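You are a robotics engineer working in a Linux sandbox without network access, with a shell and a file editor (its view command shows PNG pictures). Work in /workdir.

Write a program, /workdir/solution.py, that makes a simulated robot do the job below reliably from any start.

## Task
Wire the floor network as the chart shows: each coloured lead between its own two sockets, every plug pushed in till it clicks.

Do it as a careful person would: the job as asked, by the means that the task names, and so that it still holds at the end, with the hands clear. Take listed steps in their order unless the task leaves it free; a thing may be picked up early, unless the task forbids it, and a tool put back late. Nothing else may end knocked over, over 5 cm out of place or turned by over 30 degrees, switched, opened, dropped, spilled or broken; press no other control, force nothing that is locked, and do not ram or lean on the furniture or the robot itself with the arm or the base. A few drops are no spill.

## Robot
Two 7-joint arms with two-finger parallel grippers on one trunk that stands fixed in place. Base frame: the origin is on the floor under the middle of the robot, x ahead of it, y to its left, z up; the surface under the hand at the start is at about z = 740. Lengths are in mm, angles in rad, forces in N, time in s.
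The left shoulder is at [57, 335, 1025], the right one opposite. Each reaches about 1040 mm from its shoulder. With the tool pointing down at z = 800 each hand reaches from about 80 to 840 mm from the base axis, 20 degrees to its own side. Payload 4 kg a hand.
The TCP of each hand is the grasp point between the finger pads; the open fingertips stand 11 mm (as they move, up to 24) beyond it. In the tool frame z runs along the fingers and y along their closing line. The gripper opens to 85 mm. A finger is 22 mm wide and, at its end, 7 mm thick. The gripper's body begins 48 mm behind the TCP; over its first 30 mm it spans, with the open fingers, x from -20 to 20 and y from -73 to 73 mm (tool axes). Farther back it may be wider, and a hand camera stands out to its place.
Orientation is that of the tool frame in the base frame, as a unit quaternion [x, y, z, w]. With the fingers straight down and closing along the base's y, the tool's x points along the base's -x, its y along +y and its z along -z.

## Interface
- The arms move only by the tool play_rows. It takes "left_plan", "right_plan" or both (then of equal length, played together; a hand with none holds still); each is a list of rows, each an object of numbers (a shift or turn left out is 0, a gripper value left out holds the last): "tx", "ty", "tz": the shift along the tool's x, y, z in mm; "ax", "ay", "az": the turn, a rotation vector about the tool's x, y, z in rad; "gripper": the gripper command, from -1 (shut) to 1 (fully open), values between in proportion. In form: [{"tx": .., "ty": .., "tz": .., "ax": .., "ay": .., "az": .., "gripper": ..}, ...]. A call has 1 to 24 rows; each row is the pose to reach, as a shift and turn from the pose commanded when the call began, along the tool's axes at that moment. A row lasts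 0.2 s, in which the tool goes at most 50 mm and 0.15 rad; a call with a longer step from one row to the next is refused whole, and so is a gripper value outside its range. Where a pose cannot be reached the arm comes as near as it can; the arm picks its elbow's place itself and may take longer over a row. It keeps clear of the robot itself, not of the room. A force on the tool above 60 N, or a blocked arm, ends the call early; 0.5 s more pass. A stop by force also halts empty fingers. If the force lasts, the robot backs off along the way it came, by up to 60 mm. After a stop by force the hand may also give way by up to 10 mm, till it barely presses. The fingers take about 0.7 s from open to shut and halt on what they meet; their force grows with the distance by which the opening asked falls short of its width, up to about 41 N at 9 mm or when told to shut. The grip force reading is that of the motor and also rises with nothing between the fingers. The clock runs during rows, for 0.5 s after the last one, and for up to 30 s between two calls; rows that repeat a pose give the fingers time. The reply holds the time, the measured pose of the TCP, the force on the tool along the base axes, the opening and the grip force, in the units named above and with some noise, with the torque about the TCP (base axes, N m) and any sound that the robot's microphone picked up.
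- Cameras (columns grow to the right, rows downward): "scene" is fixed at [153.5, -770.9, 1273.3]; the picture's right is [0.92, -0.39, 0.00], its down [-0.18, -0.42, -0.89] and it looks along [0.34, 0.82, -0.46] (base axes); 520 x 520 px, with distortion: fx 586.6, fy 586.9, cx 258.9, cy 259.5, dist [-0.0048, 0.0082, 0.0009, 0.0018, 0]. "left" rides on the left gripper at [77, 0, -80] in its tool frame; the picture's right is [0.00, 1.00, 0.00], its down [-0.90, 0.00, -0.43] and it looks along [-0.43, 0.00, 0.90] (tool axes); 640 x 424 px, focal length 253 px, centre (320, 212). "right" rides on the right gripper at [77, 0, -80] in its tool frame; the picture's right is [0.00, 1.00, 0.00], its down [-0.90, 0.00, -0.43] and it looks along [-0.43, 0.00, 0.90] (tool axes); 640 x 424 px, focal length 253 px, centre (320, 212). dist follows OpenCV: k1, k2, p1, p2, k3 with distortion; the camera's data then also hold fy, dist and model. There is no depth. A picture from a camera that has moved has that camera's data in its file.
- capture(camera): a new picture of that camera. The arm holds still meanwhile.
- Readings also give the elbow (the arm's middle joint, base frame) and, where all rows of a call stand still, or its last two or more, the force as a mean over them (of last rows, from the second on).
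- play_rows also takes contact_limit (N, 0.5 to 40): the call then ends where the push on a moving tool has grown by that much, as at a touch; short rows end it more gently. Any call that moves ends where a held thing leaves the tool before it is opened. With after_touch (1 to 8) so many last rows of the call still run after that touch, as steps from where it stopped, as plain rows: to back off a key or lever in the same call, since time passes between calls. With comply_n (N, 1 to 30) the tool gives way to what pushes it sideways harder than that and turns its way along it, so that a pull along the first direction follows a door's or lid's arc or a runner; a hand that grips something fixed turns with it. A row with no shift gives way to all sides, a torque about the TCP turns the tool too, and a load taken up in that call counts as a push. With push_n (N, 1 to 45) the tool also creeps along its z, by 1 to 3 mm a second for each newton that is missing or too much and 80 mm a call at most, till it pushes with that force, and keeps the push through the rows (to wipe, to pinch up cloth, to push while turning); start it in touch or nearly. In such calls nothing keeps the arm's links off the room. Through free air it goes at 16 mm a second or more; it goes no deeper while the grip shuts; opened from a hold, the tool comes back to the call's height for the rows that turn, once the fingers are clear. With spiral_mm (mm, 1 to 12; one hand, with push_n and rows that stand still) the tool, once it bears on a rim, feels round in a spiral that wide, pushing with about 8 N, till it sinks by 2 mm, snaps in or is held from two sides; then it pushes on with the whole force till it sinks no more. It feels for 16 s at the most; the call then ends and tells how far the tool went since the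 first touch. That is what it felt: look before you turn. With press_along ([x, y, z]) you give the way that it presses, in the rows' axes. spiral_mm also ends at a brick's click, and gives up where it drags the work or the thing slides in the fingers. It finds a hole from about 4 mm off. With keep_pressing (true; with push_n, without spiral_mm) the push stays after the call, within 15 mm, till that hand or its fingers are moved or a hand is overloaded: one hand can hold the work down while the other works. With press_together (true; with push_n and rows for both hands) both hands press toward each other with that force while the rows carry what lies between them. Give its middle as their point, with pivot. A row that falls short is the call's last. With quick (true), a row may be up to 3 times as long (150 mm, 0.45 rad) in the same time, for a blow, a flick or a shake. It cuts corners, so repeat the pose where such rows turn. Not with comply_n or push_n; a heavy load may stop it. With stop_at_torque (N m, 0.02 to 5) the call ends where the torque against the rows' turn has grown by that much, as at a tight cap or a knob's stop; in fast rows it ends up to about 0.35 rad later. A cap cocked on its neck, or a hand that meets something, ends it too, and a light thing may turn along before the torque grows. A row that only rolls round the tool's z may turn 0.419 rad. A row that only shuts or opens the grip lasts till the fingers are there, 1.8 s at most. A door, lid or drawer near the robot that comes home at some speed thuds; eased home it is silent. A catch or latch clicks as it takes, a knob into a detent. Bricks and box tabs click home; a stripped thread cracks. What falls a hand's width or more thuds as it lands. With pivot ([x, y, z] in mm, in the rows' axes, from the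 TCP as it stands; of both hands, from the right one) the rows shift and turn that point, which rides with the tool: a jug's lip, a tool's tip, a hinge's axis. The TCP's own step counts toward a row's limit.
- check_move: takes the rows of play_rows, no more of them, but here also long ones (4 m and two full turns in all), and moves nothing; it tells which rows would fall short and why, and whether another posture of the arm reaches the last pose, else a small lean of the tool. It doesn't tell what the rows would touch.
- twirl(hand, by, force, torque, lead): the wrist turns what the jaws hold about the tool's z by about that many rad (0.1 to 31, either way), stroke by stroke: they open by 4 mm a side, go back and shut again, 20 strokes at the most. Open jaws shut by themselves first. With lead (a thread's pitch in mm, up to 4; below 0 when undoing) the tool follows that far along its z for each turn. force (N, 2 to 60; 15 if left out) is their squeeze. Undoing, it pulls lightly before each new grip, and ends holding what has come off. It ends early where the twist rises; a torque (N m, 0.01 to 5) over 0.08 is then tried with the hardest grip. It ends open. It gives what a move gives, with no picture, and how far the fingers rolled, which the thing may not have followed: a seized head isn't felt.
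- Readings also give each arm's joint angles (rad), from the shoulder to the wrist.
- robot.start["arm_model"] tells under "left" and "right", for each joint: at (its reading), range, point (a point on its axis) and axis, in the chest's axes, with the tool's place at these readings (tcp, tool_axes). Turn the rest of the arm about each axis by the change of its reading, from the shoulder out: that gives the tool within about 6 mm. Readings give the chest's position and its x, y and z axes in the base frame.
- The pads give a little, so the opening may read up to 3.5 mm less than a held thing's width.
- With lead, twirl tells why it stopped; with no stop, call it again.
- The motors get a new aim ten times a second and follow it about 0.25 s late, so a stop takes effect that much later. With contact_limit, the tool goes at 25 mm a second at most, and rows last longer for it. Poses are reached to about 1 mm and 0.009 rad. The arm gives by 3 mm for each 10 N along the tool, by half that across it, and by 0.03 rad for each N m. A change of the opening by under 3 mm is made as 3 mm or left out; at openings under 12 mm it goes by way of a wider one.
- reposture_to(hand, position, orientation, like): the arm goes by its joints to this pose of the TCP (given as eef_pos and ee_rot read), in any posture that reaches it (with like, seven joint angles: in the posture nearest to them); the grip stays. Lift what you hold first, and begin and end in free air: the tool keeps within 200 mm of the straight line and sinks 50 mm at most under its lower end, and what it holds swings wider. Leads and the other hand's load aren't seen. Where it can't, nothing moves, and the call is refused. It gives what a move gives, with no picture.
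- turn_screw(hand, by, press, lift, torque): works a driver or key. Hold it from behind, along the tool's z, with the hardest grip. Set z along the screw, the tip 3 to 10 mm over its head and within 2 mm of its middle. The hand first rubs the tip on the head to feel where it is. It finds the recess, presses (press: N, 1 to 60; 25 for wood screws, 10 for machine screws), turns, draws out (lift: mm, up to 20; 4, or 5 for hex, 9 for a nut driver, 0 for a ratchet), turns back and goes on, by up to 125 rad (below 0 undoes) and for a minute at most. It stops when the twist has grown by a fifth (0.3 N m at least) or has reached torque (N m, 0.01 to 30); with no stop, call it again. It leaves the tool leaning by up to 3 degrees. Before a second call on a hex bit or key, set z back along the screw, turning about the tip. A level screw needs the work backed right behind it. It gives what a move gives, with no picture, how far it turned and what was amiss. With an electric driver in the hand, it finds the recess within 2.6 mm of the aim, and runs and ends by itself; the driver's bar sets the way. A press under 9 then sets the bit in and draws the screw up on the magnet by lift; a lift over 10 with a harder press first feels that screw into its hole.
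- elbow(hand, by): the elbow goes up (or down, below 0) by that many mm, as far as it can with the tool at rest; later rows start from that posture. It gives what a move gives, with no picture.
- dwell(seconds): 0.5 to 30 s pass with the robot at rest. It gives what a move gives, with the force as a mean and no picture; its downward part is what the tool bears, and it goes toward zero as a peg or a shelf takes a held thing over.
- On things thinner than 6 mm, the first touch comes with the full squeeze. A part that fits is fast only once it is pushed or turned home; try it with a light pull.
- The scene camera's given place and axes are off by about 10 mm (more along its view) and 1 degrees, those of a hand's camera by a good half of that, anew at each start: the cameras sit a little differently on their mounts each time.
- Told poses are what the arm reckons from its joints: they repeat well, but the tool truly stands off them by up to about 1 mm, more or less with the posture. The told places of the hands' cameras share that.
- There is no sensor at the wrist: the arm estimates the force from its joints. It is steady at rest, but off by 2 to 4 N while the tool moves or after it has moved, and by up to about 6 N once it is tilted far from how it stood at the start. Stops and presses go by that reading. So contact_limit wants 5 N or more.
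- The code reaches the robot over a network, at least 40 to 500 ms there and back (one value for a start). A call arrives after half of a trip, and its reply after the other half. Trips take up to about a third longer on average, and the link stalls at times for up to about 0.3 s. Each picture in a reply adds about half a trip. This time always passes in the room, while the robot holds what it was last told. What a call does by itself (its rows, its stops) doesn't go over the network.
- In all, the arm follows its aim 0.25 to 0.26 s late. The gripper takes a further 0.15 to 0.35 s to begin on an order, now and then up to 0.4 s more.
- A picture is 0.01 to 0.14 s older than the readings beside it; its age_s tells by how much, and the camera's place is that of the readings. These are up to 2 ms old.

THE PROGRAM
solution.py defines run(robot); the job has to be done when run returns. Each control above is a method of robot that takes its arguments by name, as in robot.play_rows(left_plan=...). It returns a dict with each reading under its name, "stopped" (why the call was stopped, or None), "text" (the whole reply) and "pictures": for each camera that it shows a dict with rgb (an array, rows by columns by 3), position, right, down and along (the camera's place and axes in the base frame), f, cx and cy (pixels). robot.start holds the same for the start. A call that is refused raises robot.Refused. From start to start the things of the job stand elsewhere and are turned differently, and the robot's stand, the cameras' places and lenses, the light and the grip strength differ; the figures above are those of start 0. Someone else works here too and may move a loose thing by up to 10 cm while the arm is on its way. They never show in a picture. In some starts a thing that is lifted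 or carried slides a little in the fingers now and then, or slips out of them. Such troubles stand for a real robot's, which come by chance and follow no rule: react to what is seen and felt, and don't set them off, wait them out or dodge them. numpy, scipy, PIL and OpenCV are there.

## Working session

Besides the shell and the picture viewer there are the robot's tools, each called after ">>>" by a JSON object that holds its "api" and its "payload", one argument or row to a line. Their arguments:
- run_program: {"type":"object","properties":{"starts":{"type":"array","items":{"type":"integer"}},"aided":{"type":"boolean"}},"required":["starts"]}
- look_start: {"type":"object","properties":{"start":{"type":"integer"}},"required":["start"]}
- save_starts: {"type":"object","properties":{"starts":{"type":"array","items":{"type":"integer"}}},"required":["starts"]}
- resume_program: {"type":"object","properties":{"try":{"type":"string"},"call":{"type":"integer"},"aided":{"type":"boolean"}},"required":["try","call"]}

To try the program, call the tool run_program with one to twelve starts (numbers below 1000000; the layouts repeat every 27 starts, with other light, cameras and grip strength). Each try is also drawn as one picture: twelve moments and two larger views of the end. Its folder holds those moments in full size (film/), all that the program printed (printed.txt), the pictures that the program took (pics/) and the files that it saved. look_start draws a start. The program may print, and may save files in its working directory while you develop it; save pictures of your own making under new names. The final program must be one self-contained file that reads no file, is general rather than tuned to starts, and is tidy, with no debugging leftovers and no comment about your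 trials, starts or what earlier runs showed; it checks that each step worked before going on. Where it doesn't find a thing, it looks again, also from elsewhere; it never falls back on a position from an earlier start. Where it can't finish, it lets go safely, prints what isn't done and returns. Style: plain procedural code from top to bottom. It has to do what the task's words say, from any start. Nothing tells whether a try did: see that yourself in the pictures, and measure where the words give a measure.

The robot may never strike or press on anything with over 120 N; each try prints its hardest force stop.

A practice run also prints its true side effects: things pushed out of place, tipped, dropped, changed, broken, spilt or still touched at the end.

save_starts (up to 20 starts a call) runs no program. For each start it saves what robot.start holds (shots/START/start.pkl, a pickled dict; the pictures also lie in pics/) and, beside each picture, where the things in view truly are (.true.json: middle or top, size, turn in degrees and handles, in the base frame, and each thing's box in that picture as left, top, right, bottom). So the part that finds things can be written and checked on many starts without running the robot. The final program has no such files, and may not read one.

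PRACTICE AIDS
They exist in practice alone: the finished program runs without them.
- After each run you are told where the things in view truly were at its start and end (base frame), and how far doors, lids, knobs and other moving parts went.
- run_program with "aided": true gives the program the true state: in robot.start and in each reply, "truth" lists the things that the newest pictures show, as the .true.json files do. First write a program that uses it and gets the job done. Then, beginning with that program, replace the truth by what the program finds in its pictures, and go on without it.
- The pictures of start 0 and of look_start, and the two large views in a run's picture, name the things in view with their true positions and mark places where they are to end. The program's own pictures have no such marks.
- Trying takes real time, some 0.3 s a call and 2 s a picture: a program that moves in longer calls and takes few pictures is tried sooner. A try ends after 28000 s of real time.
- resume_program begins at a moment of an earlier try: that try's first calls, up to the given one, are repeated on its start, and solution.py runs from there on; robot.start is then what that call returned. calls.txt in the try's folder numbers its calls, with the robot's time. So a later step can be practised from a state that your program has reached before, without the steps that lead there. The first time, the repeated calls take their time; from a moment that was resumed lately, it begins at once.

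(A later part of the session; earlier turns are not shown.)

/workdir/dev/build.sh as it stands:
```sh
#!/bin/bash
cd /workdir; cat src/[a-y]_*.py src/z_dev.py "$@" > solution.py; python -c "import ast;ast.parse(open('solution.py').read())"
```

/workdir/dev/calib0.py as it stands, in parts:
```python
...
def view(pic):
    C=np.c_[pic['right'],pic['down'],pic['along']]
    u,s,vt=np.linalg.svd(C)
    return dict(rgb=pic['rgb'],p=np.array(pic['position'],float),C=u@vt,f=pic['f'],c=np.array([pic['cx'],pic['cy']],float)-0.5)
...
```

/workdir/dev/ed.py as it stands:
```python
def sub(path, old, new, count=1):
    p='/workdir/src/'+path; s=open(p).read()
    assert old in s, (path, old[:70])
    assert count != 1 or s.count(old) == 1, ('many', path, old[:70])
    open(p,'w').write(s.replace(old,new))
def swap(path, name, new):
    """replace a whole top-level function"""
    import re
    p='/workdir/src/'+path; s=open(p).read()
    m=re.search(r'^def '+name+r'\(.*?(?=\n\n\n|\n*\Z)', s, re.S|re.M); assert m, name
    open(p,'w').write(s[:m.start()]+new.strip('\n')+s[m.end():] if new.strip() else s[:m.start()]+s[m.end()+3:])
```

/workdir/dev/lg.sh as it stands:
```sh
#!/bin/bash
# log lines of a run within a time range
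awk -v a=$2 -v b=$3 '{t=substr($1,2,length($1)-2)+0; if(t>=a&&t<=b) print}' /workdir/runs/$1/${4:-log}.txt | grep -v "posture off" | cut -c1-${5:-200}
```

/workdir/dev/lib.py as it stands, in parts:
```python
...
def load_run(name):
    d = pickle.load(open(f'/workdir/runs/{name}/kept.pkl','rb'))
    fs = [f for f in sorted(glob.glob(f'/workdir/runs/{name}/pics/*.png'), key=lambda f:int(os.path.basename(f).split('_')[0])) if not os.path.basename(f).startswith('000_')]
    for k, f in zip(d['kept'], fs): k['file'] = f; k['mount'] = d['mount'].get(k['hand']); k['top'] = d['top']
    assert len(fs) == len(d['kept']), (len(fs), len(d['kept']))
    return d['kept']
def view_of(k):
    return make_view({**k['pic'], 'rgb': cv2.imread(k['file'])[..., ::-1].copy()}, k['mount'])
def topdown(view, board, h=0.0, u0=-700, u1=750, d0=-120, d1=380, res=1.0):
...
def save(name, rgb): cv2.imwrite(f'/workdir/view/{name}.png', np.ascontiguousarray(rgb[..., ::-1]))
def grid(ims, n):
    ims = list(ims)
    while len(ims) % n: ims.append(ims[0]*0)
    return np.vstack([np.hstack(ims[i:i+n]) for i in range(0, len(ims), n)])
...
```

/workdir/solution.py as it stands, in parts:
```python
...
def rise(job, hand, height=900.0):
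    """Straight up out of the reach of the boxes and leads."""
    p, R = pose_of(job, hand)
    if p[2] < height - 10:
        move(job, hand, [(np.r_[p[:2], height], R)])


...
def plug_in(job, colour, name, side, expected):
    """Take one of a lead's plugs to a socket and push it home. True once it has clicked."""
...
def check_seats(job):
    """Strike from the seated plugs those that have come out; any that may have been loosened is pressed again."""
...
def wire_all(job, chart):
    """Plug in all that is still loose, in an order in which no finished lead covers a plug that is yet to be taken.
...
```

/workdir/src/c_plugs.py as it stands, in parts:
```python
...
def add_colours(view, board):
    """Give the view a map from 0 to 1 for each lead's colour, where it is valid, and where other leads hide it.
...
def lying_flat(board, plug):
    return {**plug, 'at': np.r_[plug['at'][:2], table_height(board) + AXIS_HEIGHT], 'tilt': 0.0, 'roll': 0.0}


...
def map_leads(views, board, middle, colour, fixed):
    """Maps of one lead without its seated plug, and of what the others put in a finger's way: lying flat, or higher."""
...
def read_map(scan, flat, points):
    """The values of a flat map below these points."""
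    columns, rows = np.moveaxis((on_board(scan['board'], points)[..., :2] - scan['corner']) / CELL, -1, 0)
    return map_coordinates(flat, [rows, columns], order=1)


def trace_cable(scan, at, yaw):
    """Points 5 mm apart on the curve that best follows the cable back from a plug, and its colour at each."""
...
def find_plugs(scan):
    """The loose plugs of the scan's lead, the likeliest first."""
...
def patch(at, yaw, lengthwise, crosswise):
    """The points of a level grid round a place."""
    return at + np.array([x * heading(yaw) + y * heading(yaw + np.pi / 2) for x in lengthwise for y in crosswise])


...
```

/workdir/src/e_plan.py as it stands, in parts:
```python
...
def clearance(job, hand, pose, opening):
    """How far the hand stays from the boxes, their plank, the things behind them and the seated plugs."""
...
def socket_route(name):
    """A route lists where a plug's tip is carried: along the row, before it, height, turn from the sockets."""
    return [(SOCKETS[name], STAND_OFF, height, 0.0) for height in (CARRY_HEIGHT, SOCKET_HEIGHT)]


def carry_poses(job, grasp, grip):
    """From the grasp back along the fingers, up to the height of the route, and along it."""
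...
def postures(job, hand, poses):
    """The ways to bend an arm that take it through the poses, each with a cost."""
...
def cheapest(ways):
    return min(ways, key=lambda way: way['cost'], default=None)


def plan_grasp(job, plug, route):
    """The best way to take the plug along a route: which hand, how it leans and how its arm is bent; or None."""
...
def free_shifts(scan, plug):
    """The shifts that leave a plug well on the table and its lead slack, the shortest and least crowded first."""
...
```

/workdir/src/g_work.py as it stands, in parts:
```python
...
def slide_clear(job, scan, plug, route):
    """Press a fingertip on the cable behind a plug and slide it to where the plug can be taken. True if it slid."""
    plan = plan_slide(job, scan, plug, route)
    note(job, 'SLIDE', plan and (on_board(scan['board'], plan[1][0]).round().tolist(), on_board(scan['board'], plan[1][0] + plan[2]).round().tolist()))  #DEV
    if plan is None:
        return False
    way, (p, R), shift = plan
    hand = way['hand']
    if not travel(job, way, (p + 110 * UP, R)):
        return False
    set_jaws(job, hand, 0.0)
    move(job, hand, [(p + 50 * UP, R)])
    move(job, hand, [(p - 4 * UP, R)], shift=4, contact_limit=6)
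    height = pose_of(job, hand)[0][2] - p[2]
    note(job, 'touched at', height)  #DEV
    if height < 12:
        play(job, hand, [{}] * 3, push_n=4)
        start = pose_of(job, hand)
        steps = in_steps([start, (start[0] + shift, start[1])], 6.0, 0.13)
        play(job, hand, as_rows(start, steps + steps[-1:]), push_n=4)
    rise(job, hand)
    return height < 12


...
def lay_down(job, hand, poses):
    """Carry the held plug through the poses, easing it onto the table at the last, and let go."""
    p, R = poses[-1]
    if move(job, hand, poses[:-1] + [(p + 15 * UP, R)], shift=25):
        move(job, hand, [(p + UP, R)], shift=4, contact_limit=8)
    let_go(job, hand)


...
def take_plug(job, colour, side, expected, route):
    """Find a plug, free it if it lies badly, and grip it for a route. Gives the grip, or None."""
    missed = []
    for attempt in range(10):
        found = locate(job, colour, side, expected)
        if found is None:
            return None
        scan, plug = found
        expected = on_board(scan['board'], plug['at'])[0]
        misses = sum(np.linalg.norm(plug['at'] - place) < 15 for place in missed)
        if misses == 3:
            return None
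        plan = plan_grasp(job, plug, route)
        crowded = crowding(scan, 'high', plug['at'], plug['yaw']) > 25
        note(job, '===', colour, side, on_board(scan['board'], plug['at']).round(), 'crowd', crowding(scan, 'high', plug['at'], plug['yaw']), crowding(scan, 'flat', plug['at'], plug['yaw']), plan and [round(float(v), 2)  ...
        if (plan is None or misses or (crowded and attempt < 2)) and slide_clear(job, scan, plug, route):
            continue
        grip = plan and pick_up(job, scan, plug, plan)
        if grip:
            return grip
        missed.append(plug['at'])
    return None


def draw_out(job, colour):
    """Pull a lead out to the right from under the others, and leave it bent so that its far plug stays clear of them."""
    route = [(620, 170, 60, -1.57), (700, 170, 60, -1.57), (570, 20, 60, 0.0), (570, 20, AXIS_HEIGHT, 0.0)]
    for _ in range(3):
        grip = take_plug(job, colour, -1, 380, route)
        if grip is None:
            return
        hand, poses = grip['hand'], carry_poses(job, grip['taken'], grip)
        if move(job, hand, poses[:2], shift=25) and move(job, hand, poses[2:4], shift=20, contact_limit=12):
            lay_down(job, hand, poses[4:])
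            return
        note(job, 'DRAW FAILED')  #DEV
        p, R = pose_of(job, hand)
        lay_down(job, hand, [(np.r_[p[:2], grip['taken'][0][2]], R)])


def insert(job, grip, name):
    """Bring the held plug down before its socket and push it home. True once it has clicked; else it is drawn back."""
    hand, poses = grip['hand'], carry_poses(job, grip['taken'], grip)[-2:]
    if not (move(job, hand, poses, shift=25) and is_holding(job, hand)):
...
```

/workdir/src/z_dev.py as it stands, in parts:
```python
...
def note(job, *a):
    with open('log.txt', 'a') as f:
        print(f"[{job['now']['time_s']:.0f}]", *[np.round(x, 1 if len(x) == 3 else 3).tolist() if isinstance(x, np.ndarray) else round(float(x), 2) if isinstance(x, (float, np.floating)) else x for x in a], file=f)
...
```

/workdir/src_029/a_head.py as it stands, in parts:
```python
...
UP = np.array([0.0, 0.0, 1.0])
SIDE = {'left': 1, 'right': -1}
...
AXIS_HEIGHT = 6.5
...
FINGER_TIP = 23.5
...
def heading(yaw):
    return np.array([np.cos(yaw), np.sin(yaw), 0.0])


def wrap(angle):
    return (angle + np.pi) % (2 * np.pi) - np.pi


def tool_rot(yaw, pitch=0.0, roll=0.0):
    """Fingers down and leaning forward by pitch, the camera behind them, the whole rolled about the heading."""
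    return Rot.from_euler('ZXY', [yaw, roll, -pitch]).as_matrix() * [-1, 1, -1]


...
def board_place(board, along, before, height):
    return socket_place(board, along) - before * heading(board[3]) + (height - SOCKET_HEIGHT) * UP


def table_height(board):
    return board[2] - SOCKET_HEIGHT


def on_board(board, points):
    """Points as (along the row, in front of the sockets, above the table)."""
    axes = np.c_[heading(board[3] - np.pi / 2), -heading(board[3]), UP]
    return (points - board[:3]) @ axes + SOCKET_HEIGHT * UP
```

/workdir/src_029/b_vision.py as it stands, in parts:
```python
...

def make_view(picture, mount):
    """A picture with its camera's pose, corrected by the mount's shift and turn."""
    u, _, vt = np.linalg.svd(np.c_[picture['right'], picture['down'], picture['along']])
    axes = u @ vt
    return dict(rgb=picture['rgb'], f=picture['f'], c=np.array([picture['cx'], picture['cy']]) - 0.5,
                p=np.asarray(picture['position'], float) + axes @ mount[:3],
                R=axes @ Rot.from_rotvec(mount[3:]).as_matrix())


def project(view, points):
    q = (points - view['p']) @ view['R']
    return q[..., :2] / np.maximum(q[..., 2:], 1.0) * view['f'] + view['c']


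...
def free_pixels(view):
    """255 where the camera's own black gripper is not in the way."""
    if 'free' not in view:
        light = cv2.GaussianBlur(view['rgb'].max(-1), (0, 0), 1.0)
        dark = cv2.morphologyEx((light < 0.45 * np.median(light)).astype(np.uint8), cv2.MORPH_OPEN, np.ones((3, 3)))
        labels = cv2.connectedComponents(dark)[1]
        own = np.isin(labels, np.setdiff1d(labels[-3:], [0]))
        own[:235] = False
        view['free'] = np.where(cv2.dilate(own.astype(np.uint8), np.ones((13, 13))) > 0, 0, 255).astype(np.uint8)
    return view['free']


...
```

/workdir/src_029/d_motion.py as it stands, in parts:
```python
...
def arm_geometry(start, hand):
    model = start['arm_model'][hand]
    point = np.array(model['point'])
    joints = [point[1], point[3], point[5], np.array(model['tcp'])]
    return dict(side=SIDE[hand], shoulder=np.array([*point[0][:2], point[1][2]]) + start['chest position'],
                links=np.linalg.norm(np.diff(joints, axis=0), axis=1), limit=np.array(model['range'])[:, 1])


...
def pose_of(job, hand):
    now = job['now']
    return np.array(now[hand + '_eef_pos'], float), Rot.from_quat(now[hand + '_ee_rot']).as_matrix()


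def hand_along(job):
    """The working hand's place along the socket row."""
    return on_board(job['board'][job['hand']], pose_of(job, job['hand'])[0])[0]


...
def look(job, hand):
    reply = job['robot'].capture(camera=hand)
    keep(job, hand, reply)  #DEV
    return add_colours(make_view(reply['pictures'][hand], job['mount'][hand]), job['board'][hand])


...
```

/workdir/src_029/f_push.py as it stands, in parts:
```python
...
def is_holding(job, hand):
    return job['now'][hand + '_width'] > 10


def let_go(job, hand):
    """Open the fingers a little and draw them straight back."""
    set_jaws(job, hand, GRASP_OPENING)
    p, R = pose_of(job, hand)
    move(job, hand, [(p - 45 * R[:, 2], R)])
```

View /workdir/view/a.png

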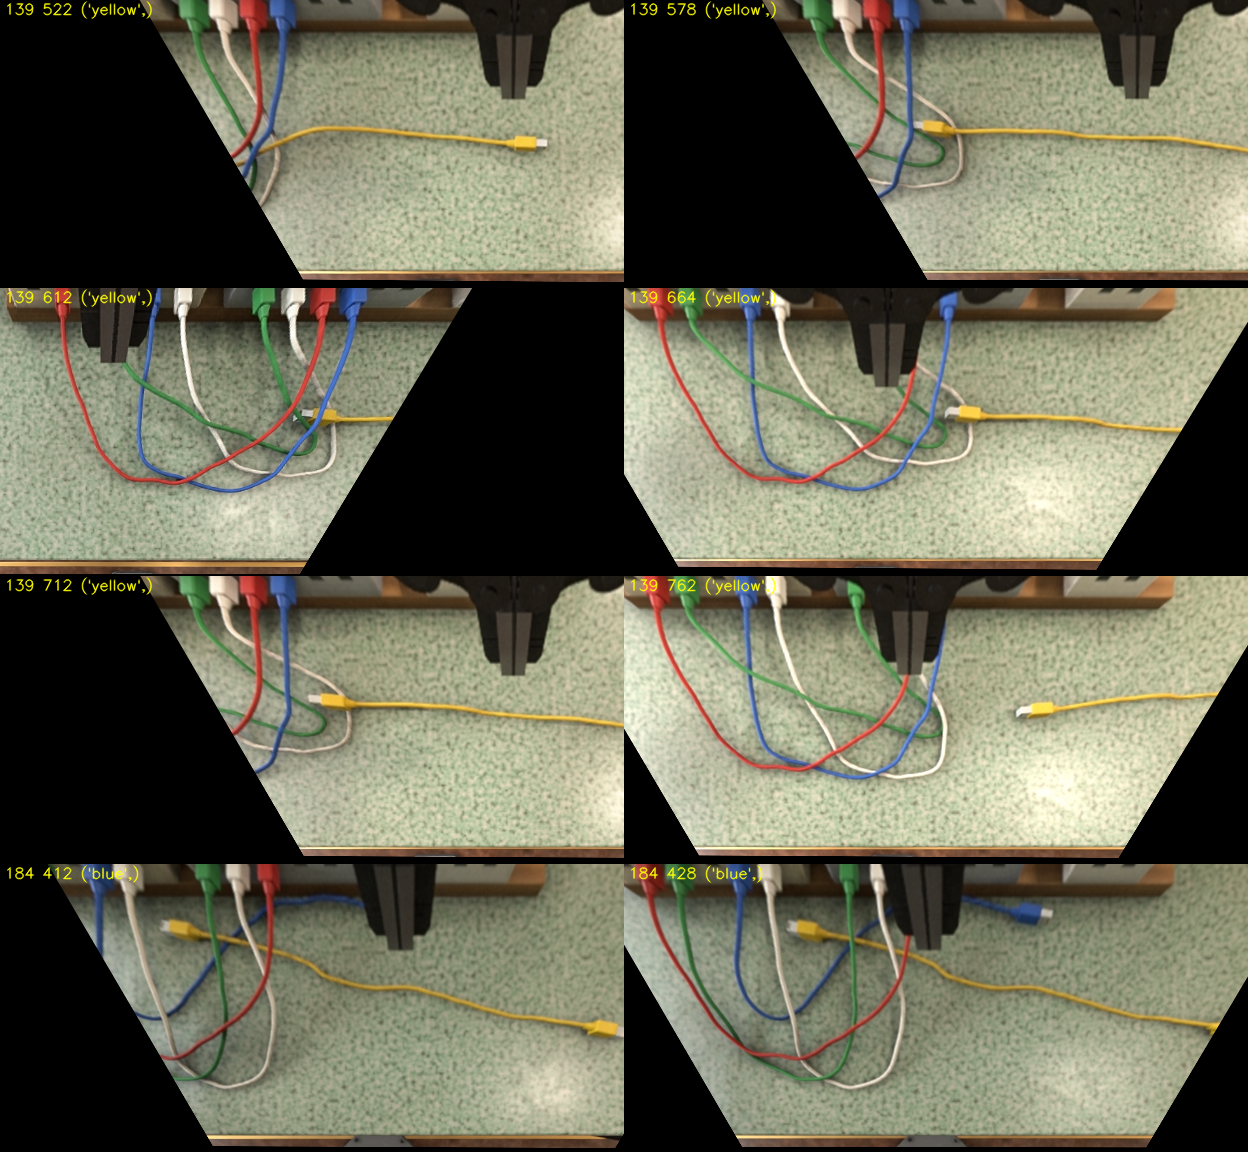

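```bash
cd /workdir && cat > dev/why.py <<'EOF'
exec(open('/workdir/dev/lib.py').read())
CH={'red':['ROOM 202','HUB 3'],'green':['ROOM 203','HUB 1'],'blue':['ROOM 205','HUB 4'],'white':['ROOM 206','HUB 2'],'yellow':['HUB UP','MODEM LAN']}
def scan_at(run_,t):
    ks=[k for k in load_run(run_) if k['tag'][0]=='scan']
    i=min(range(3,len(ks),4),key=lambda i:abs(ks[i]['reading']['time_s']-t)); ks=ks[i-3:i+1]; k=ks[-1]
    board=k['board'][k['hand']]; colour=k['tag'][1]
    views=[add_colours(view_of(k),board) for k in ks]
    st=pickle.load(open('shots/4/start.pkl','rb'))
    job=dict(arm={h:arm_geometry(st,h) for h in SIDE},now={**st,**k['reading']},board=k['board'],hand=k['hand'],seated={n:0 for n in k['seated']})
    return job,map_leads(views,board,k['tag'][2],colour,[n for n in CH[colour] if n in k['seated']])
if __name__=='__main__' and len(sys.argv)>4:
    job,scan=scan_at(sys.argv[1],float(sys.argv[2])); board=scan['board']; colour=scan['colour']
    p=board_place(board,float(sys.argv[3]),float(sys.argv[4]),7); ims=[]
    for kind in (0,1):
        for v in scan['views']:
            c=project(v,p).round().astype(int)
            im=v['rgb'] if kind==0 else (np.dstack([v['valid'][colour]*0.4,v['hidden'][colour].clip(0,1),v[colour]])*255).astype(np.uint8)
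            ims.append(cv2.resize(np.pad(im,((200,200),(200,200),(0,0)))[c[1]+160:c[1]+240,c[0]+130:c[0]+270],None,fx=2.2,fy=2.2))
    save('a',grid(ims,4))
    _h=has_cable
    def has_cable(scan,at,yaw):
        r=_h(scan,at,yaw); print('cable',on_board(board,at).round(),round(np.degrees(wrap(yaw-board[3]))),round(r,2),end='; '); return r
    _s=settle_plug
    def settle_plug(*a):
        r=_s(*a); print('fit',round(r['fit'],2),end='; '); return r
    find_plugs(scan)
EOF
python dev/why.py 031_start184 412 168 23
```

```text
cable [169.  22.   6.] 84 0.0; cable [169.  22.   6.] -96 0.14; cable [180.  34.  19.] 79 0.0; cable [180.  34.  19.] -101 0.71; fit 0.86; cable [172.  24.   7.] -99 0.25; cable [-79. 103.   6.] 139 0.95; fit 0.15; cable [-82. 107.   5.] 104 0.0; cable [-79. 103.   6.] -41 0.0; cable [-5. 26.  6.] 129 0.0; cable [-5. 26.  6.] -51 0.93; fit 0.5; cable [ 6. 15.  6.] -50 0.87; cable [-70.  85.   6.] 144 0.89; fit 0.05; cable [-63.  94.   6.] 164 1.0; cable [-70.  85.   6.] -36 0.0; cable [-53.  64.   6.] 144 1.0; fit 0.2; cable [-50.  57.   6.] 112 1.0; cable [-53.  64.   6.] -36 1.0; fit 0.2; cable [-56.  60.   5.] -22 1.0; 
```

View /workdir/view/a.png

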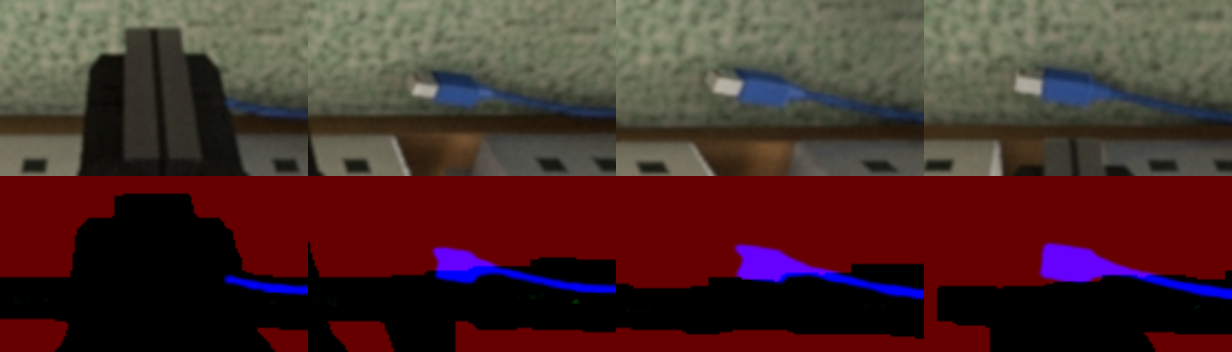

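```bash
cd /workdir && cat > /tmp/t.py <<'EOF'
exec(open('/workdir/dev/lib.py').read())
rows=np.arange(228,424,12); print(rows)
for kind in ('scan','close'):
    W=[]
    for d in sorted(glob.glob('runs/031*')+glob.glob('runs/024*')+glob.glob('runs/023*')):
        ks=[k for k in load_run(os.path.basename(d)) if k['tag'][0]==kind]
        for h in SIDE:
            K=[k for k in ks if k['hand']==h][:12]
            if len(K)<6: continue
            M=[]
            for k in K:
                light=cv2.GaussianBlur(cv2.imread(k['file']).max(-1),(0,0),1.0); M.append(light<0.45*np.median(light))
            m=np.mean(M,0)>0.9; lab=cv2.connectedComponents(m.astype(np.uint8))[1]; m=np.isin(lab,np.setdiff1d(lab[-3:,250:390],[0]))
            W.append([np.abs(np.nonzero(m[r])[0]-320).max(initial=0) for r in rows])
    W=np.array(W); print(kind,len(W)); print(np.median(W,0).astype(int)); print(W.max(0))
EOF
python /tmp/t.py
```

```text
[228 240 252 264 276 288 300 312 324 336 348 360 372 384 396 408 420]
scan 48
[  0   0   7  29  32  35  39  51 104 122 140 158 175 193 211 229 247]
[  0  20  43  48  51  54  98 127 147 166 186 206 225 245 264 284 303]
close 46
[  0   0   0  31  54  60  67  76 123 145 163 177 192 207 221 236 250]
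[  0  45  68  76  81  87 130 163 180 197 214 231 247 264 282 298 315]
```

```bash
cd /workdir && cat > /tmp/e.py <<'EOF'
exec(open('/workdir/dev/ed.py').read())
sub('b_vision.py', '''def make_view(picture, mount):
    """A picture with its camera's pose, corrected by the mount's shift and turn."""''', '''def make_view(picture, mount, opening=0.0):
    """A picture with its camera's pose, corrected by the mount's shift and turn, and the fingers' opening."""''')
sub('b_vision.py', "picture['cy']]) - 0.5,\n", "picture['cy']]) - 0.5, opening=opening,\n")
sub('b_vision.py', """        own = np.isin(labels, np.setdiff1d(labels[-3:], [0]))
        own[:235] = False
""", """        rows, columns = np.indices(dark.shape)
        widest = np.interp(rows, (235, 288, 312, 424), (50, 62, 138, 320)) + 1.4 * view['opening']
        own = np.isin(labels, np.setdiff1d(labels[-3:], [0])) & (rows >= 235) & (np.abs(columns - 320) < widest)
""")
sub('d_motion.py', """    return add_colours(make_view(reply['pictures'][hand], job['mount'][hand]), job['board'][hand])
""", """    view = make_view(reply['pictures'][hand], job['mount'][hand], job['now'][hand + '_width'])
    return add_colours(view, job['board'][hand])
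""")
swap('e_plan.py', 'plan_slide', '''
def pressing_spots(scan, plug):
    """Places for a fingertip on the cable behind a plug or, failing that, on its boot; the best first."""
    board = scan['board']
    cable, shown = trace_cable(scan, plug['at'], plug['yaw'])
    tops = [(np.r_[cable[i, :2], table_height(board) + 5], i / 20) for i in range(4, len(cable), 2) if shown[i] > 0.4]
    spots = []
    for (top, cost), offset in itertools.product(tops + [(plug['at'] + AXIS_HEIGHT * UP, 1.2)], (-7, 0, 7, 12)):
        spot = top - offset * heading(board[3])
        under = patch(spot, board[3], np.arange(-14, 15, 2), np.arange(-10, 11, 2))
        covered = 4 * read_map(scan, scan['flat'] + 3 * scan['high'], under).sum()
        if on_board(board, spot)[1] < 280 and offset < on_board(board, top)[2] + 3:
            spots.append((cost + covered / 100 + abs(offset) / 50, spot))
    return [spot for _, spot in sorted(spots, key=lambda option: option[0])]


def plan_slide(job, scan, plug, route):
    """How to slide a plug to where it can be taken: the arm's way, the pose on its lead and the shift; or None."""
    board, spots = scan['board'], pressing_spots(scan, plug)
    for shift in free_shifts(scan, plug):
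        swing = shift @ heading(plug['yaw'] + np.pi / 2) / 180
        outcomes = [{**plug, 'at': plug['at'] + part * shift, 'yaw': plug['yaw'] + turn}
                    for part, turn in ((0.7, 0.0), (1.0, swing))]
        if not all(plan_grasp(job, lying_flat(board, moved), route) for moved in outcomes):
            continue
        for spot, pitch in itertools.product(spots, (0.0, 0.15)):
            R = tool_rot(board[3], pitch)
            poses = [(spot + part * shift - FINGER_TIP * R[:, 2], R) for part in (0.0, 0.5, 1.0)]
            ways = [way for hand in SIDE if min(clearance(job, hand, pose, 0.0) for pose in poses) > 2
                    for way in postures(job, hand, poses)]
            if ways:
                return cheapest(ways), poses[0], shift
    return None
''')
sub('g_work.py', '''"""Press a fingertip on the cable behind a plug and slide it to where the plug can be taken. True if it slid."""''', '''"""Press a fingertip on a lead near its plug and slide it to where the plug can be taken. True if it slid."""''')
EOF
python /tmp/e.py; sed -i "s/\.copy()}, k\['mount'\])/.copy()}, k['mount'], k['reading'].get(k['hand']+'_width',0))/" dev/lib.py; cat > /tmp/t.py <<'EOF'
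exec(open('/workdir/dev/why.py').read())
for r,t in (('031_start184',412),('031_start184',428),('031_start184',450),('031_start184',464),('031_start175',596),('031_start175',628),('031_start175',893),('031_start175',914),('031_start175',935)):
    job,scan=scan_at(r,t); b=scan['board']; ps=find_plugs(scan)
    print(r,t,[(*on_board(b,p['at']).round().tolist(),round(np.degrees(wrap(p['yaw']-b[3]))),round(float(p['score']),2)) for p in ps],end=' ')
    if ps:
        t0=time.time(); plan=plan_slide(job,scan,ps[0],socket_route('HUB 4'))
        print(plan and (on_board(b,plan[1][0]+FINGER_TIP*plan[1][1][:,2]).round(),plan[1][1][2,2].round(2),(on_board(b,plan[2])-on_board(b,0*UP)).round()),round(time.time()-t0,1),end='')
    print()
EOF
python /tmp/t.py
```

```text
031_start184 412 [(172.0, 24.0, 7.0, -99, 0.85)] (array([132.,  16.,   5.]), np.float64(-0.99), array([-11.,  64.,   0.])) 0.5
031_start184 428 [(174.0, 24.0, 7.0, -98, 0.68)] (array([134.,  19.,   5.]), np.float64(-0.99), array([-9., 64.,  0.])) 0.5
031_start184 450 [(169.0, 23.0, 7.0, -100, 0.82)] (array([130.,  22.,   5.]), np.float64(-1.0), array([-11.,  64.,   0.])) 0.5
031_start184 464 [(174.0, 24.0, 7.0, -98, 0.89)] (array([134.,  17.,   5.]), np.float64(-0.99), array([-9., 64.,  0.])) 0.5
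031_start175 596 [(157.0, 6.0, 7.0, -90, 0.81)] (array([117.,  17.,   5.]), np.float64(-0.99), array([-47.,  82.,   0.])) 0.4
031_start175 628 [(158.0, 5.0, 7.0, -91, 0.81)] (array([119.,  16.,   5.]), np.float64(-0.99), array([-48.,  82.,   0.])) 0.4
031_start175 893 [] 
031_start175 914 [(164.0, 15.0, 19.0, -94, 0.59), (49.0, 24.0, 54.0, 24, 0.57)] (array([164.,  15.,  25.]), np.float64(-0.99), array([41., 86.,  0.])) 0.5
031_start175 935 [] 
```

```bash
cd /workdir && cat > /tmp/e.py <<'EOF'
exec(open('/workdir/dev/ed.py').read())
swap('e_plan.py', 'pressing_spots', '''
def pressing_spots(scan, plug):
    """Places for a fingertip on a plug's cable or boot, the best first; the boot is for plugs that did not follow."""
    board = scan['board']
    cable, shown = trace_cable(scan, plug['at'], plug['yaw'])
    tops = [(np.r_[cable[i, :2], table_height(board) + 5], offset, i / 20)
            for i in range(4, len(cable), 2) if shown[i] > 0.4 for offset in (-7, 0, 7)]
    tops += [(plug['at'] + AXIS_HEIGHT * UP, offset, -1.0 if plug['stuck'] else 1.2) for offset in (0, 6, 12)]
    spots = []
    for top, offset, cost in tops:
        spot = top - offset * heading(board[3])
        under = patch(spot, board[3], np.arange(-14, 15, 2), np.arange(-10, 11, 2))
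        covered = 4 * read_map(scan, scan['flat'] + 3 * scan['high'], under).sum()
        if on_board(board, spot)[1] < 280:
            spots.append((cost + covered / 100 + abs(offset) / 50, spot))
    return [spot for _, spot in sorted(spots, key=lambda option: option[0])]
''')
sub('g_work.py', "    missed = []\n", "    missed, slid = [], []\n")
sub('g_work.py', """        plan = plan_grasp(job, plug, route)
        crowded""", """        plug['stuck'] = any(np.linalg.norm(plug['at'] - place) < 15 for place in slid)
        plan = plan_grasp(job, plug, route)
        crowded""")
sub('g_work.py', """ and slide_clear(job, scan, plug, route):
            continue
""", """ and slide_clear(job, scan, plug, route):
            slid = [] if plug['stuck'] else [plug['at']]
            continue
""")
sub('g_work.py', """        note(job, 'DRAW FAILED')  #DEV
        p, R = pose_of(job, hand)
        lay_down(job, hand, [(np.r_[p[:2], grip['taken'][0][2]], R)])
""", """        note(job, 'DRAW FAILED')  #DEV
        if is_holding(job, hand):  # the lead has snagged: slacken it, and leave its plug well on the table
            along = min(hand_along(job) - 20, 540)
            rest = [(along, 170, height, -1.57) for height in (60, AXIS_HEIGHT)]
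            lay_down(job, hand, carry_poses(job, grip['taken'], {**grip, 'route': rest})[2:])
        else:
            let_go(job, hand)
""")
EOF
python /tmp/e.py; cat dev/mkres.py; grep -n "58[0-9]\.\|57[5-9]\." runs/031_start175/calls.txt | head; grep -n " 50[0-9]\.\| 51[0-2]\." runs/031_start139/calls.txt | head -20
```

```text
import sys,os
sys.path.insert(0,'/workdir/dev')
from lib import *
main=sys.argv[1]; out='\nCASES=[\n'
for spec in sys.argv[2:]:
    run,colour,end=spec.split(':'); end=int(end)
    K=load_run(run)
    k=[k for k in K if k['tag'][0]=='standoff' and k['tag'][1:3]==(colour,end)][-1]
    g=k['tag'][3]
    out+=f"dict(colour='{colour}',name='{CHART[colour][end]}',hand='{k['hand']}',pitch={g['pitch']},held=np.array({g['held'].tolist()}),board=np.array({k['board'][k['hand']].tolist()}),at={list(k['reading'][k['hand']+'_eef_pos'])}),\n"
    print(run,'call',int(os.path.basename(k['file']).split('_')[0]))
open('/workdir/dev/_case.py','w').write(out+']\n')
os.system(f'/workdir/dev/build.sh dev/_case.py {main}')
329:329 576.4 s play_rows
330:330 578.9 s play_rows
331:331 580.7 s play_rows
332:332 582.0 s play_rows
333:333 583.5 s play_rows
334:334 583.9 s check_move
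335:335 586.0 s play_rows
336:336 587.9 s play_rows
337:337 588.2 s capture
332:332 500.7 s play_rows
333:333 502.9 s play_rows
334:334 505.2 s play_rows
335:335 507.4 s play_rows
336:336 509.5 s play_rows
337:337 510.7 s play_rows
338:338 512.0 s play_rows
339:339 512.2 s check_move
```

```bash
cd /workdir && cat > dev/mkres3.py <<'EOF'
exec(open('/workdir/dev/lib.py').read())
# usage: mkres3.py RUN:t [extra files] -> a solution.py that goes on with the wiring from the scan that begins after t
CH={'red':['ROOM 202','HUB 3'],'green':['ROOM 203','HUB 1'],'blue':['ROOM 205','HUB 4'],'white':['ROOM 206','HUB 2'],'yellow':['HUB UP','MODEM LAN']}
run_,t=sys.argv[1].split(':'); d=pickle.load(open(f'/workdir/runs/{run_}/kept.pkl','rb'))
k=[k for k in d['kept'] if k['reading']['time_s']>=float(t)][0]
seated={n:c for c in CH for n in CH[c] if n in k['seated']}
arr=lambda m:'{'+','.join(f"'{h}':np.array({v.tolist()})" for h,v in m.items())+'}'
open('/workdir/dev/_case.py','w').write(f"""
def run(robot):
    job = dict(robot=robot, now=robot.start, arm={ {h:{a:(b.tolist() if hasattr(b,'tolist') else b) for a,b in arm_geometry(pickle.load(open('/workdir/shots/4/start.pkl','rb')),h).items()} for h in SIDE} }, hand='{k['hand']}', mount={arr(d['mount'])}, board={arr(k['board'])}, seated={seated}, heard=[], shaken=False)
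    for a in job['arm'].values():
        for n in ('shoulder','links','limit'): a[n]=np.array(a[n])
    go_on(job, {CH})
    print(list(job['seated']))
def go_on(job, chart):
    wire_all(job, chart); check_seats(job); rise(job, job['hand'], 1020.0)
""")
os.system('/workdir/dev/build.sh dev/_case.py '+' '.join(sys.argv[2:]))
EOF
cat > dev/x_one.py <<'EOF'
def go_on(job, chart):
    plug_in(job, 'blue', 'HUB 4', -1, 250); rise(job, job['hand'], 1020.0)
EOF
python dev/mkres3.py 031_start175:584 dev/x_one.py
```

```text
(no output)
```

>>> {"api": "resume_program", "payload": {
  "try": "031_start175",
  "call": 333
}}

```text
start 175: the program ran to its end; ended at 671 s after 52 calls; force stops 0; side effects: none; picture: runs/032_start175/film.png
truly, at the start (base frame, mm): red lead middle [459.0, 86.0, 743.0]; red plug middle [503.0, 349.0, 747.0], turned -7.0 degrees; red plug middle [384.0, -170.0, 747.0], turned 157.0 degrees; green lead middle [496.0, -30.0, 744.0]; green plug middle [563.0, 227.0, 747.0], turned -23.0 degrees; green plug middle [407.0, -275.0, 747.0], turned 142.0 degrees; yellow lead middle [429.0, -141.0, 743.0]; yellow plug middle [549.0, 96.0, 747.0], turned -19.0 degrees; yellow plug middle [306.0, -379.0, 747.0], turned 153.0 degrees; blue lead middle [638.0, 135.0, 744.0]; blue plug middle [750.0, 377.0, 747.0], turned -22.0 degrees; blue plug middle [487.0, -82.0, 752.0], turned 131.0 degrees; white lead middle [554.0, -83.0, 743.0]; white plug middle [616.0, 177.0, 747.0], turned -14.0 degrees; white plug middle [490.0, -343.0, 747.0], turned 166.0 degrees; separator leaflet middle [790.0, -368.0, 873.0], turned 76.0 degrees
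truly, at the end (base frame, mm): red lead middle [550.0, 93.0, 763.0]; red plug middle [705.0, 196.0, 782.0], turned -103.0 degrees; red plug middle [639.0, -72.0, 782.0], turned -104.0 degrees; green lead middle [544.0, 103.0, 759.0]; green plug middle [697.0, 165.0, 782.0], turned -104.0 degrees; green plug middle [654.0, -10.0, 782.0], turned -104.0 degrees; yellow lead middle [472.0, -145.0, 743.0]; yellow plug middle [569.0, 100.0, 747.0], turned -12.0 degrees; yellow plug middle [317.0, -359.0, 747.0], turned 141.0 degrees; blue lead middle [529.0, 29.0, 764.0]; blue plug middle [682.0, 103.0, 782.0], turned -104.0 degrees; blue plug middle [631.0, -103.0, 782.0], turned -104.0 degrees; white lead middle [526.0, 36.0, 759.0]; white plug middle [674.0, 72.0, 782.0], turned -104.0 degrees; white plug middle [646.0, -41.0, 782.0], turned -104.0 degrees; separator leaflet middle [790.0, -368.0, 873.0], turned 76.0 degrees
['ROOM 202', 'HUB 3', 'ROOM 203', 'HUB 1', 'ROOM 205', 'ROOM 206', 'HUB 2', 'HUB 4']
```

```bash
cd /workdir && d=$(ls runs | tail -1); dev/lg.sh $d 0 3000 log 130 | sed 's/ err None//'
```

```text
[596] scan blue [156.0, 7.0, 10.0] -90 fit 0.82 0.82
[596] === blue -1 [157.0, 6.0, 7.0] crowd 0.0 0.0 None
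[596] SLIDE ([117.0, 20.0, 28.0], [70.0, 103.0, 28.0])
[608] touched at -1.97
[628] scan blue [201.0, 102.0, 10.0] -73 fit 0.89 0.89
[628] === blue -1 [202.0, 101.0, 7.0] crowd 0.0 8.41 ['right', 0.5, False, 0.27, 0.25]
[642] close blue [201.0, 103.0, 10.0] -74 fit 0.91 [0.92, 0.91, 0.4, 0.03, 0.03]
[648] short by 0.34 flanked False gold 0.26
[649] grasped w 14.4 tip tilt None
[656] standoff w 14.4 tip tilt None
[661] enter 0 [-0.0, -8.4, -0.3] F [-10.0, 0.0, 2.0] w 14.4
[663] HEARD snap
[663] press 26 [0. 0.] [-0.2, -12.8, -0.3] F [-26.0, -2.0, 7.0] w 14.4
[666] eased [-0.2, -12.8, -0.2] F [-4.0, -1.0, 1.0] w 14.4
```

```bash
cd /workdir && cat >> dev/x_one.py <<'EOF'
_ps = pressing_spots
def pressing_spots(scan, plug): return _ps(scan, {**plug, 'stuck': True})
EOF
python dev/mkres3.py 031_start175:584 dev/x_one.py
```

```text
(no output)
```

>>> {"api": "resume_program", "payload": {
  "try": "031_start175",
  "call": 333
}}

```text
start 175: the program ran to its end; ended at 866 s after 165 calls; force stops 0; side effects: none; picture: runs/033_start175/film.png
truly, at the start (base frame, mm): red lead middle [459.0, 86.0, 743.0]; red plug middle [503.0, 349.0, 747.0], turned -7.0 degrees; red plug middle [384.0, -170.0, 747.0], turned 157.0 degrees; green lead middle [496.0, -30.0, 744.0]; green plug middle [563.0, 227.0, 747.0], turned -23.0 degrees; green plug middle [407.0, -275.0, 747.0], turned 142.0 degrees; yellow lead middle [429.0, -141.0, 743.0]; yellow plug middle [549.0, 96.0, 747.0], turned -19.0 degrees; yellow plug middle [306.0, -379.0, 747.0], turned 153.0 degrees; blue lead middle [638.0, 135.0, 744.0]; blue plug middle [750.0, 377.0, 747.0], turned -22.0 degrees; blue plug middle [487.0, -82.0, 752.0], turned 131.0 degrees; white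 lead middle [554.0, -83.0, 743.0]; white plug middle [616.0, 177.0, 747.0], turned -14.0 degrees; white plug middle [490.0, -343.0, 747.0], turned 166.0 degrees; separator leaflet middle [790.0, -368.0, 873.0], turned 76.0 degrees
truly, at the end (base frame, mm): red lead middle [550.0, 91.0, 763.0]; red plug middle [705.0, 196.0, 782.0], turned -103.0 degrees; red plug middle [639.0, -72.0, 782.0], turned -104.0 degrees; green lead middle [543.0, 100.0, 759.0]; green plug middle [697.0, 165.0, 782.0], turned -104.0 degrees; green plug middle [654.0, -10.0, 782.0], turned -103.0 degrees; yellow lead middle [472.0, -145.0, 743.0]; yellow plug middle [569.0, 100.0, 747.0], turned -12.0 degrees; yellow plug middle [317.0, -359.0, 747.0], turned 141.0 degrees; blue lead middle [529.0, 26.0, 764.0]; blue plug middle [682.0, 103.0, 782.0], turned -104.0 degrees; blue plug middle [631.0, -103.0, 782.0], turned -104.0 degrees; white lead middle [526.0, 33.0, 759.0]; white plug middle [674.0, 72.0, 782.0], turned -104.0 degrees; white plug middle [646.0, -41.0, 782.0], turned -104.0 degrees; separator leaflet middle [790.0, -368.0, 873.0], turned 76.0 degrees
['ROOM 202', 'HUB 3', 'ROOM 203', 'HUB 1', 'ROOM 205', 'ROOM 206', 'HUB 2', 'HUB 4']
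```

```bash
cd /workdir && d=$(ls runs | tail -1); dev/lg.sh $d 0 3000 log 130 | sed 's/ err None//'; dev/lg.sh $d 604 616 moves 120
```

```text
[596] scan blue [158.0, 11.0, 16.0] -91 fit 0.86 0.86
[596] === blue -1 [159.0, 10.0, 13.0] crowd 0.0 0.0 None
[596] SLIDE ([159.0, 19.0, 42.0], [111.0, 101.0, 42.0])
[610] touched at -3.65
[630] scan blue [173.0, 8.0, 10.0] -79 fit 0.84 0.84
[630] === blue -1 [174.0, 8.0, 7.0] crowd 0.0 0.04 None
[630] SLIDE ([174.0, 23.0, 36.0], [192.0, 116.0, 36.0])
[643] touched at -1.07
[663] scan blue [175.0, 13.0, 10.0] -76 fit 0.86 0.86
[663] === blue -1 [176.0, 13.0, 7.0] crowd 0.0 0.0 None
[663] SLIDE ([176.0, 22.0, 36.0], [158.0, 85.0, 36.0])
[675] touched at 0.03
[692] scan blue [181.0, 21.0, 10.0] -79 fit 0.85 0.85
[692] === blue -1 [182.0, 20.0, 7.0] crowd 5.37 0.05 None
[692] SLIDE ([182.0, 24.0, 36.0], [161.0, 85.0, 36.0])
[706] touched at 0.63
[724] scan blue [185.0, 32.0, 10.0] -85 fit 0.85 0.85
[724] === blue -1 [186.0, 31.0, 7.0] crowd 0.0 0.18 None
[724] SLIDE ([186.0, 31.0, 37.0], [189.0, 71.0, 37.0])
[737] touched at -0.54
[754] scan blue [193.0, 50.0, 10.0] -91 fit 0.84 0.84
[754] === blue -1 [194.0, 49.0, 7.0] crowd 0.0 0.14 None
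[754] SLIDE ([194.0, 49.0, 37.0], [159.0, 69.0, 37.0])
[767] touched at -0.74
[784] scan blue [196.0, 58.0, 10.0] -93 fit 0.84 0.84
[784] === blue -1 [197.0, 57.0, 7.0] crowd 0.0 0.0 None
[784] SLIDE ([197.0, 57.0, 37.0], [161.0, 75.0, 37.0])
[797] touched at -0.64
[814] scan blue [200.0, 71.0, 13.0] -95 fit 0.89 0.89
[814] === blue -1 [201.0, 70.0, 10.0] crowd 0.0 5.67 ['right', 0.5, False, 0.18, 0.25]
[827] close blue [199.0, 71.0, 13.0] -96 fit 0.92 []
[832] short by 0.29 flanked False gold 0.21
[834] grasped w 14.7 tip tilt None
[841] standoff w 14.7 tip tilt None
[846] enter 0 [-1.3, 1.0, -0.8] F [-12.0, 0.0, 3.0] w 14.7
[855] enter 4 [-0.3, -3.9, 3.5] F [-0.0, -0.0, 2.0] w 14.4
[858] HEARD snap
[858] press 26 [0. 0.] [-0.0, -11.9, 2.4] F [-27.0, -1.0, 8.0] w 14.4
[861] eased [-0.2, -11.9, 2.6] F [-3.0, 0.0, -0.0] w 14.4
[604] play right 3 {} [601.7, -194.0, 894.9] F [-2.3, 0.3, 0.7] w 0.0 q [-0.1, 0.8, -0.7, 1.5, 0.7, 1.0, 2.1] None None
[606] play right 3 {} [602.0, -194.0, 834.4] F [-2.6, -0.5, 0.8] w 0.0 q [-0.1, 0.8, -0.7, 1.5, 0.7, 0.9, 2.1] None None
[610] play right 15 {'contact_limit': 6} [600.7, -194.2, 781.2] F [-1.6, -1.0, 0.5] w 0.0 q [-0.1, 0.9, -0.6, 1.6, 0.8, 
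[611] play right 3 {'push_n': 4} [601.3, -194.8, 778.4] F [-1.6, -0.3, 0.2] w 0.0 q [-0.1, 0.9, -0.6, 1.6, 0.8, 0.8, 2.0
[615] play right 17 {'push_n': 4} [537.7, -130.2, 766.4] F [0.8, -2.7, 5.0] w 0.0 q [0.1, 0.9, -0.5, 1.7, 0.9, 0.7, 1.7]
```

```bash
cd /workdir && cat > dev/final.sh <<'EOF'
#!/bin/bash
cd /workdir
python - <<'PY'
import glob
parts=[''.join(l for l in open(f) if '#DEV' not in l).strip('\n') for f in sorted(glob.glob('src/[a-y]_*.py'))]
open('final.py','w').write('\n\n\n'.join(parts)+'\n')
PY
python -c "import ast;ast.parse(open('final.py').read())"; awk 'length>120{print FILENAME": "FNR": "length": "$0}' final.py; wc -l final.py
EOF
chmod +x dev/final.sh; dev/final.sh; python -m pyflakes final.py 2>&1 | head; python - <<'EOF'
import ast,re
s=open('/workdir/final.py').read(); t=ast.parse(s)
for n in t.body:
    names=[n.name] if isinstance(n,ast.FunctionDef) else [x.id for x in getattr(n,'targets',[]) if isinstance(x,ast.Name)]
    for nm in names:
        if len(re.findall(r'\b'+nm+r'\b',s))<2: print('unused',nm)
for f in ast.walk(t):
    if isinstance(f,ast.FunctionDef):
        loads={x.id for x in ast.walk(f) if isinstance(x,ast.Name) and isinstance(x.ctx,ast.Load)}
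        for nm in {a.arg for a in f.args.args}|{x.id for x in ast.walk(f) if isinstance(x,ast.Name) and isinstance(x.ctx,ast.Store)}:
            if nm not in loads and nm!='_': print(f.name,'unused',nm)
EOF
```

```text
final.py: 375: 122:         return np.r_[np.clip(seen, must, may) - seen, firmness * np.array([(x[2] - height) / 4, x[4] / 0.12, x[5] / 0.2])]
final.py: 806: 122:     wide = np.interp(back, knots, [opening / 2 + 7, opening / 2 + 13, opening / 2 + 33, 56 + opening / 4, 68, 68, 48, 48])
final.py: 1114: 123: CHART_VIEWS = [(-170, -80, 330), (-190, -110, 320), (-140, -110, 320), (-170, -30, 350), (-260, -60, 340), (-80, -60, 340)]
final.py: 1339: 121:     """Pull a lead out to the right from under the others, and leave it bent so that its far plug stays clear of them."""
final.py: 1468: 122:         reposture(job, hand, (np.array([420.0, 260.0 * SIDE[hand], 1020.0]), tool_rot(0.2 * SIDE[hand], 0.1)), 0.5, False)
1496 final.py
python3.13: No module named pyflakes
unused run
park unused p
```

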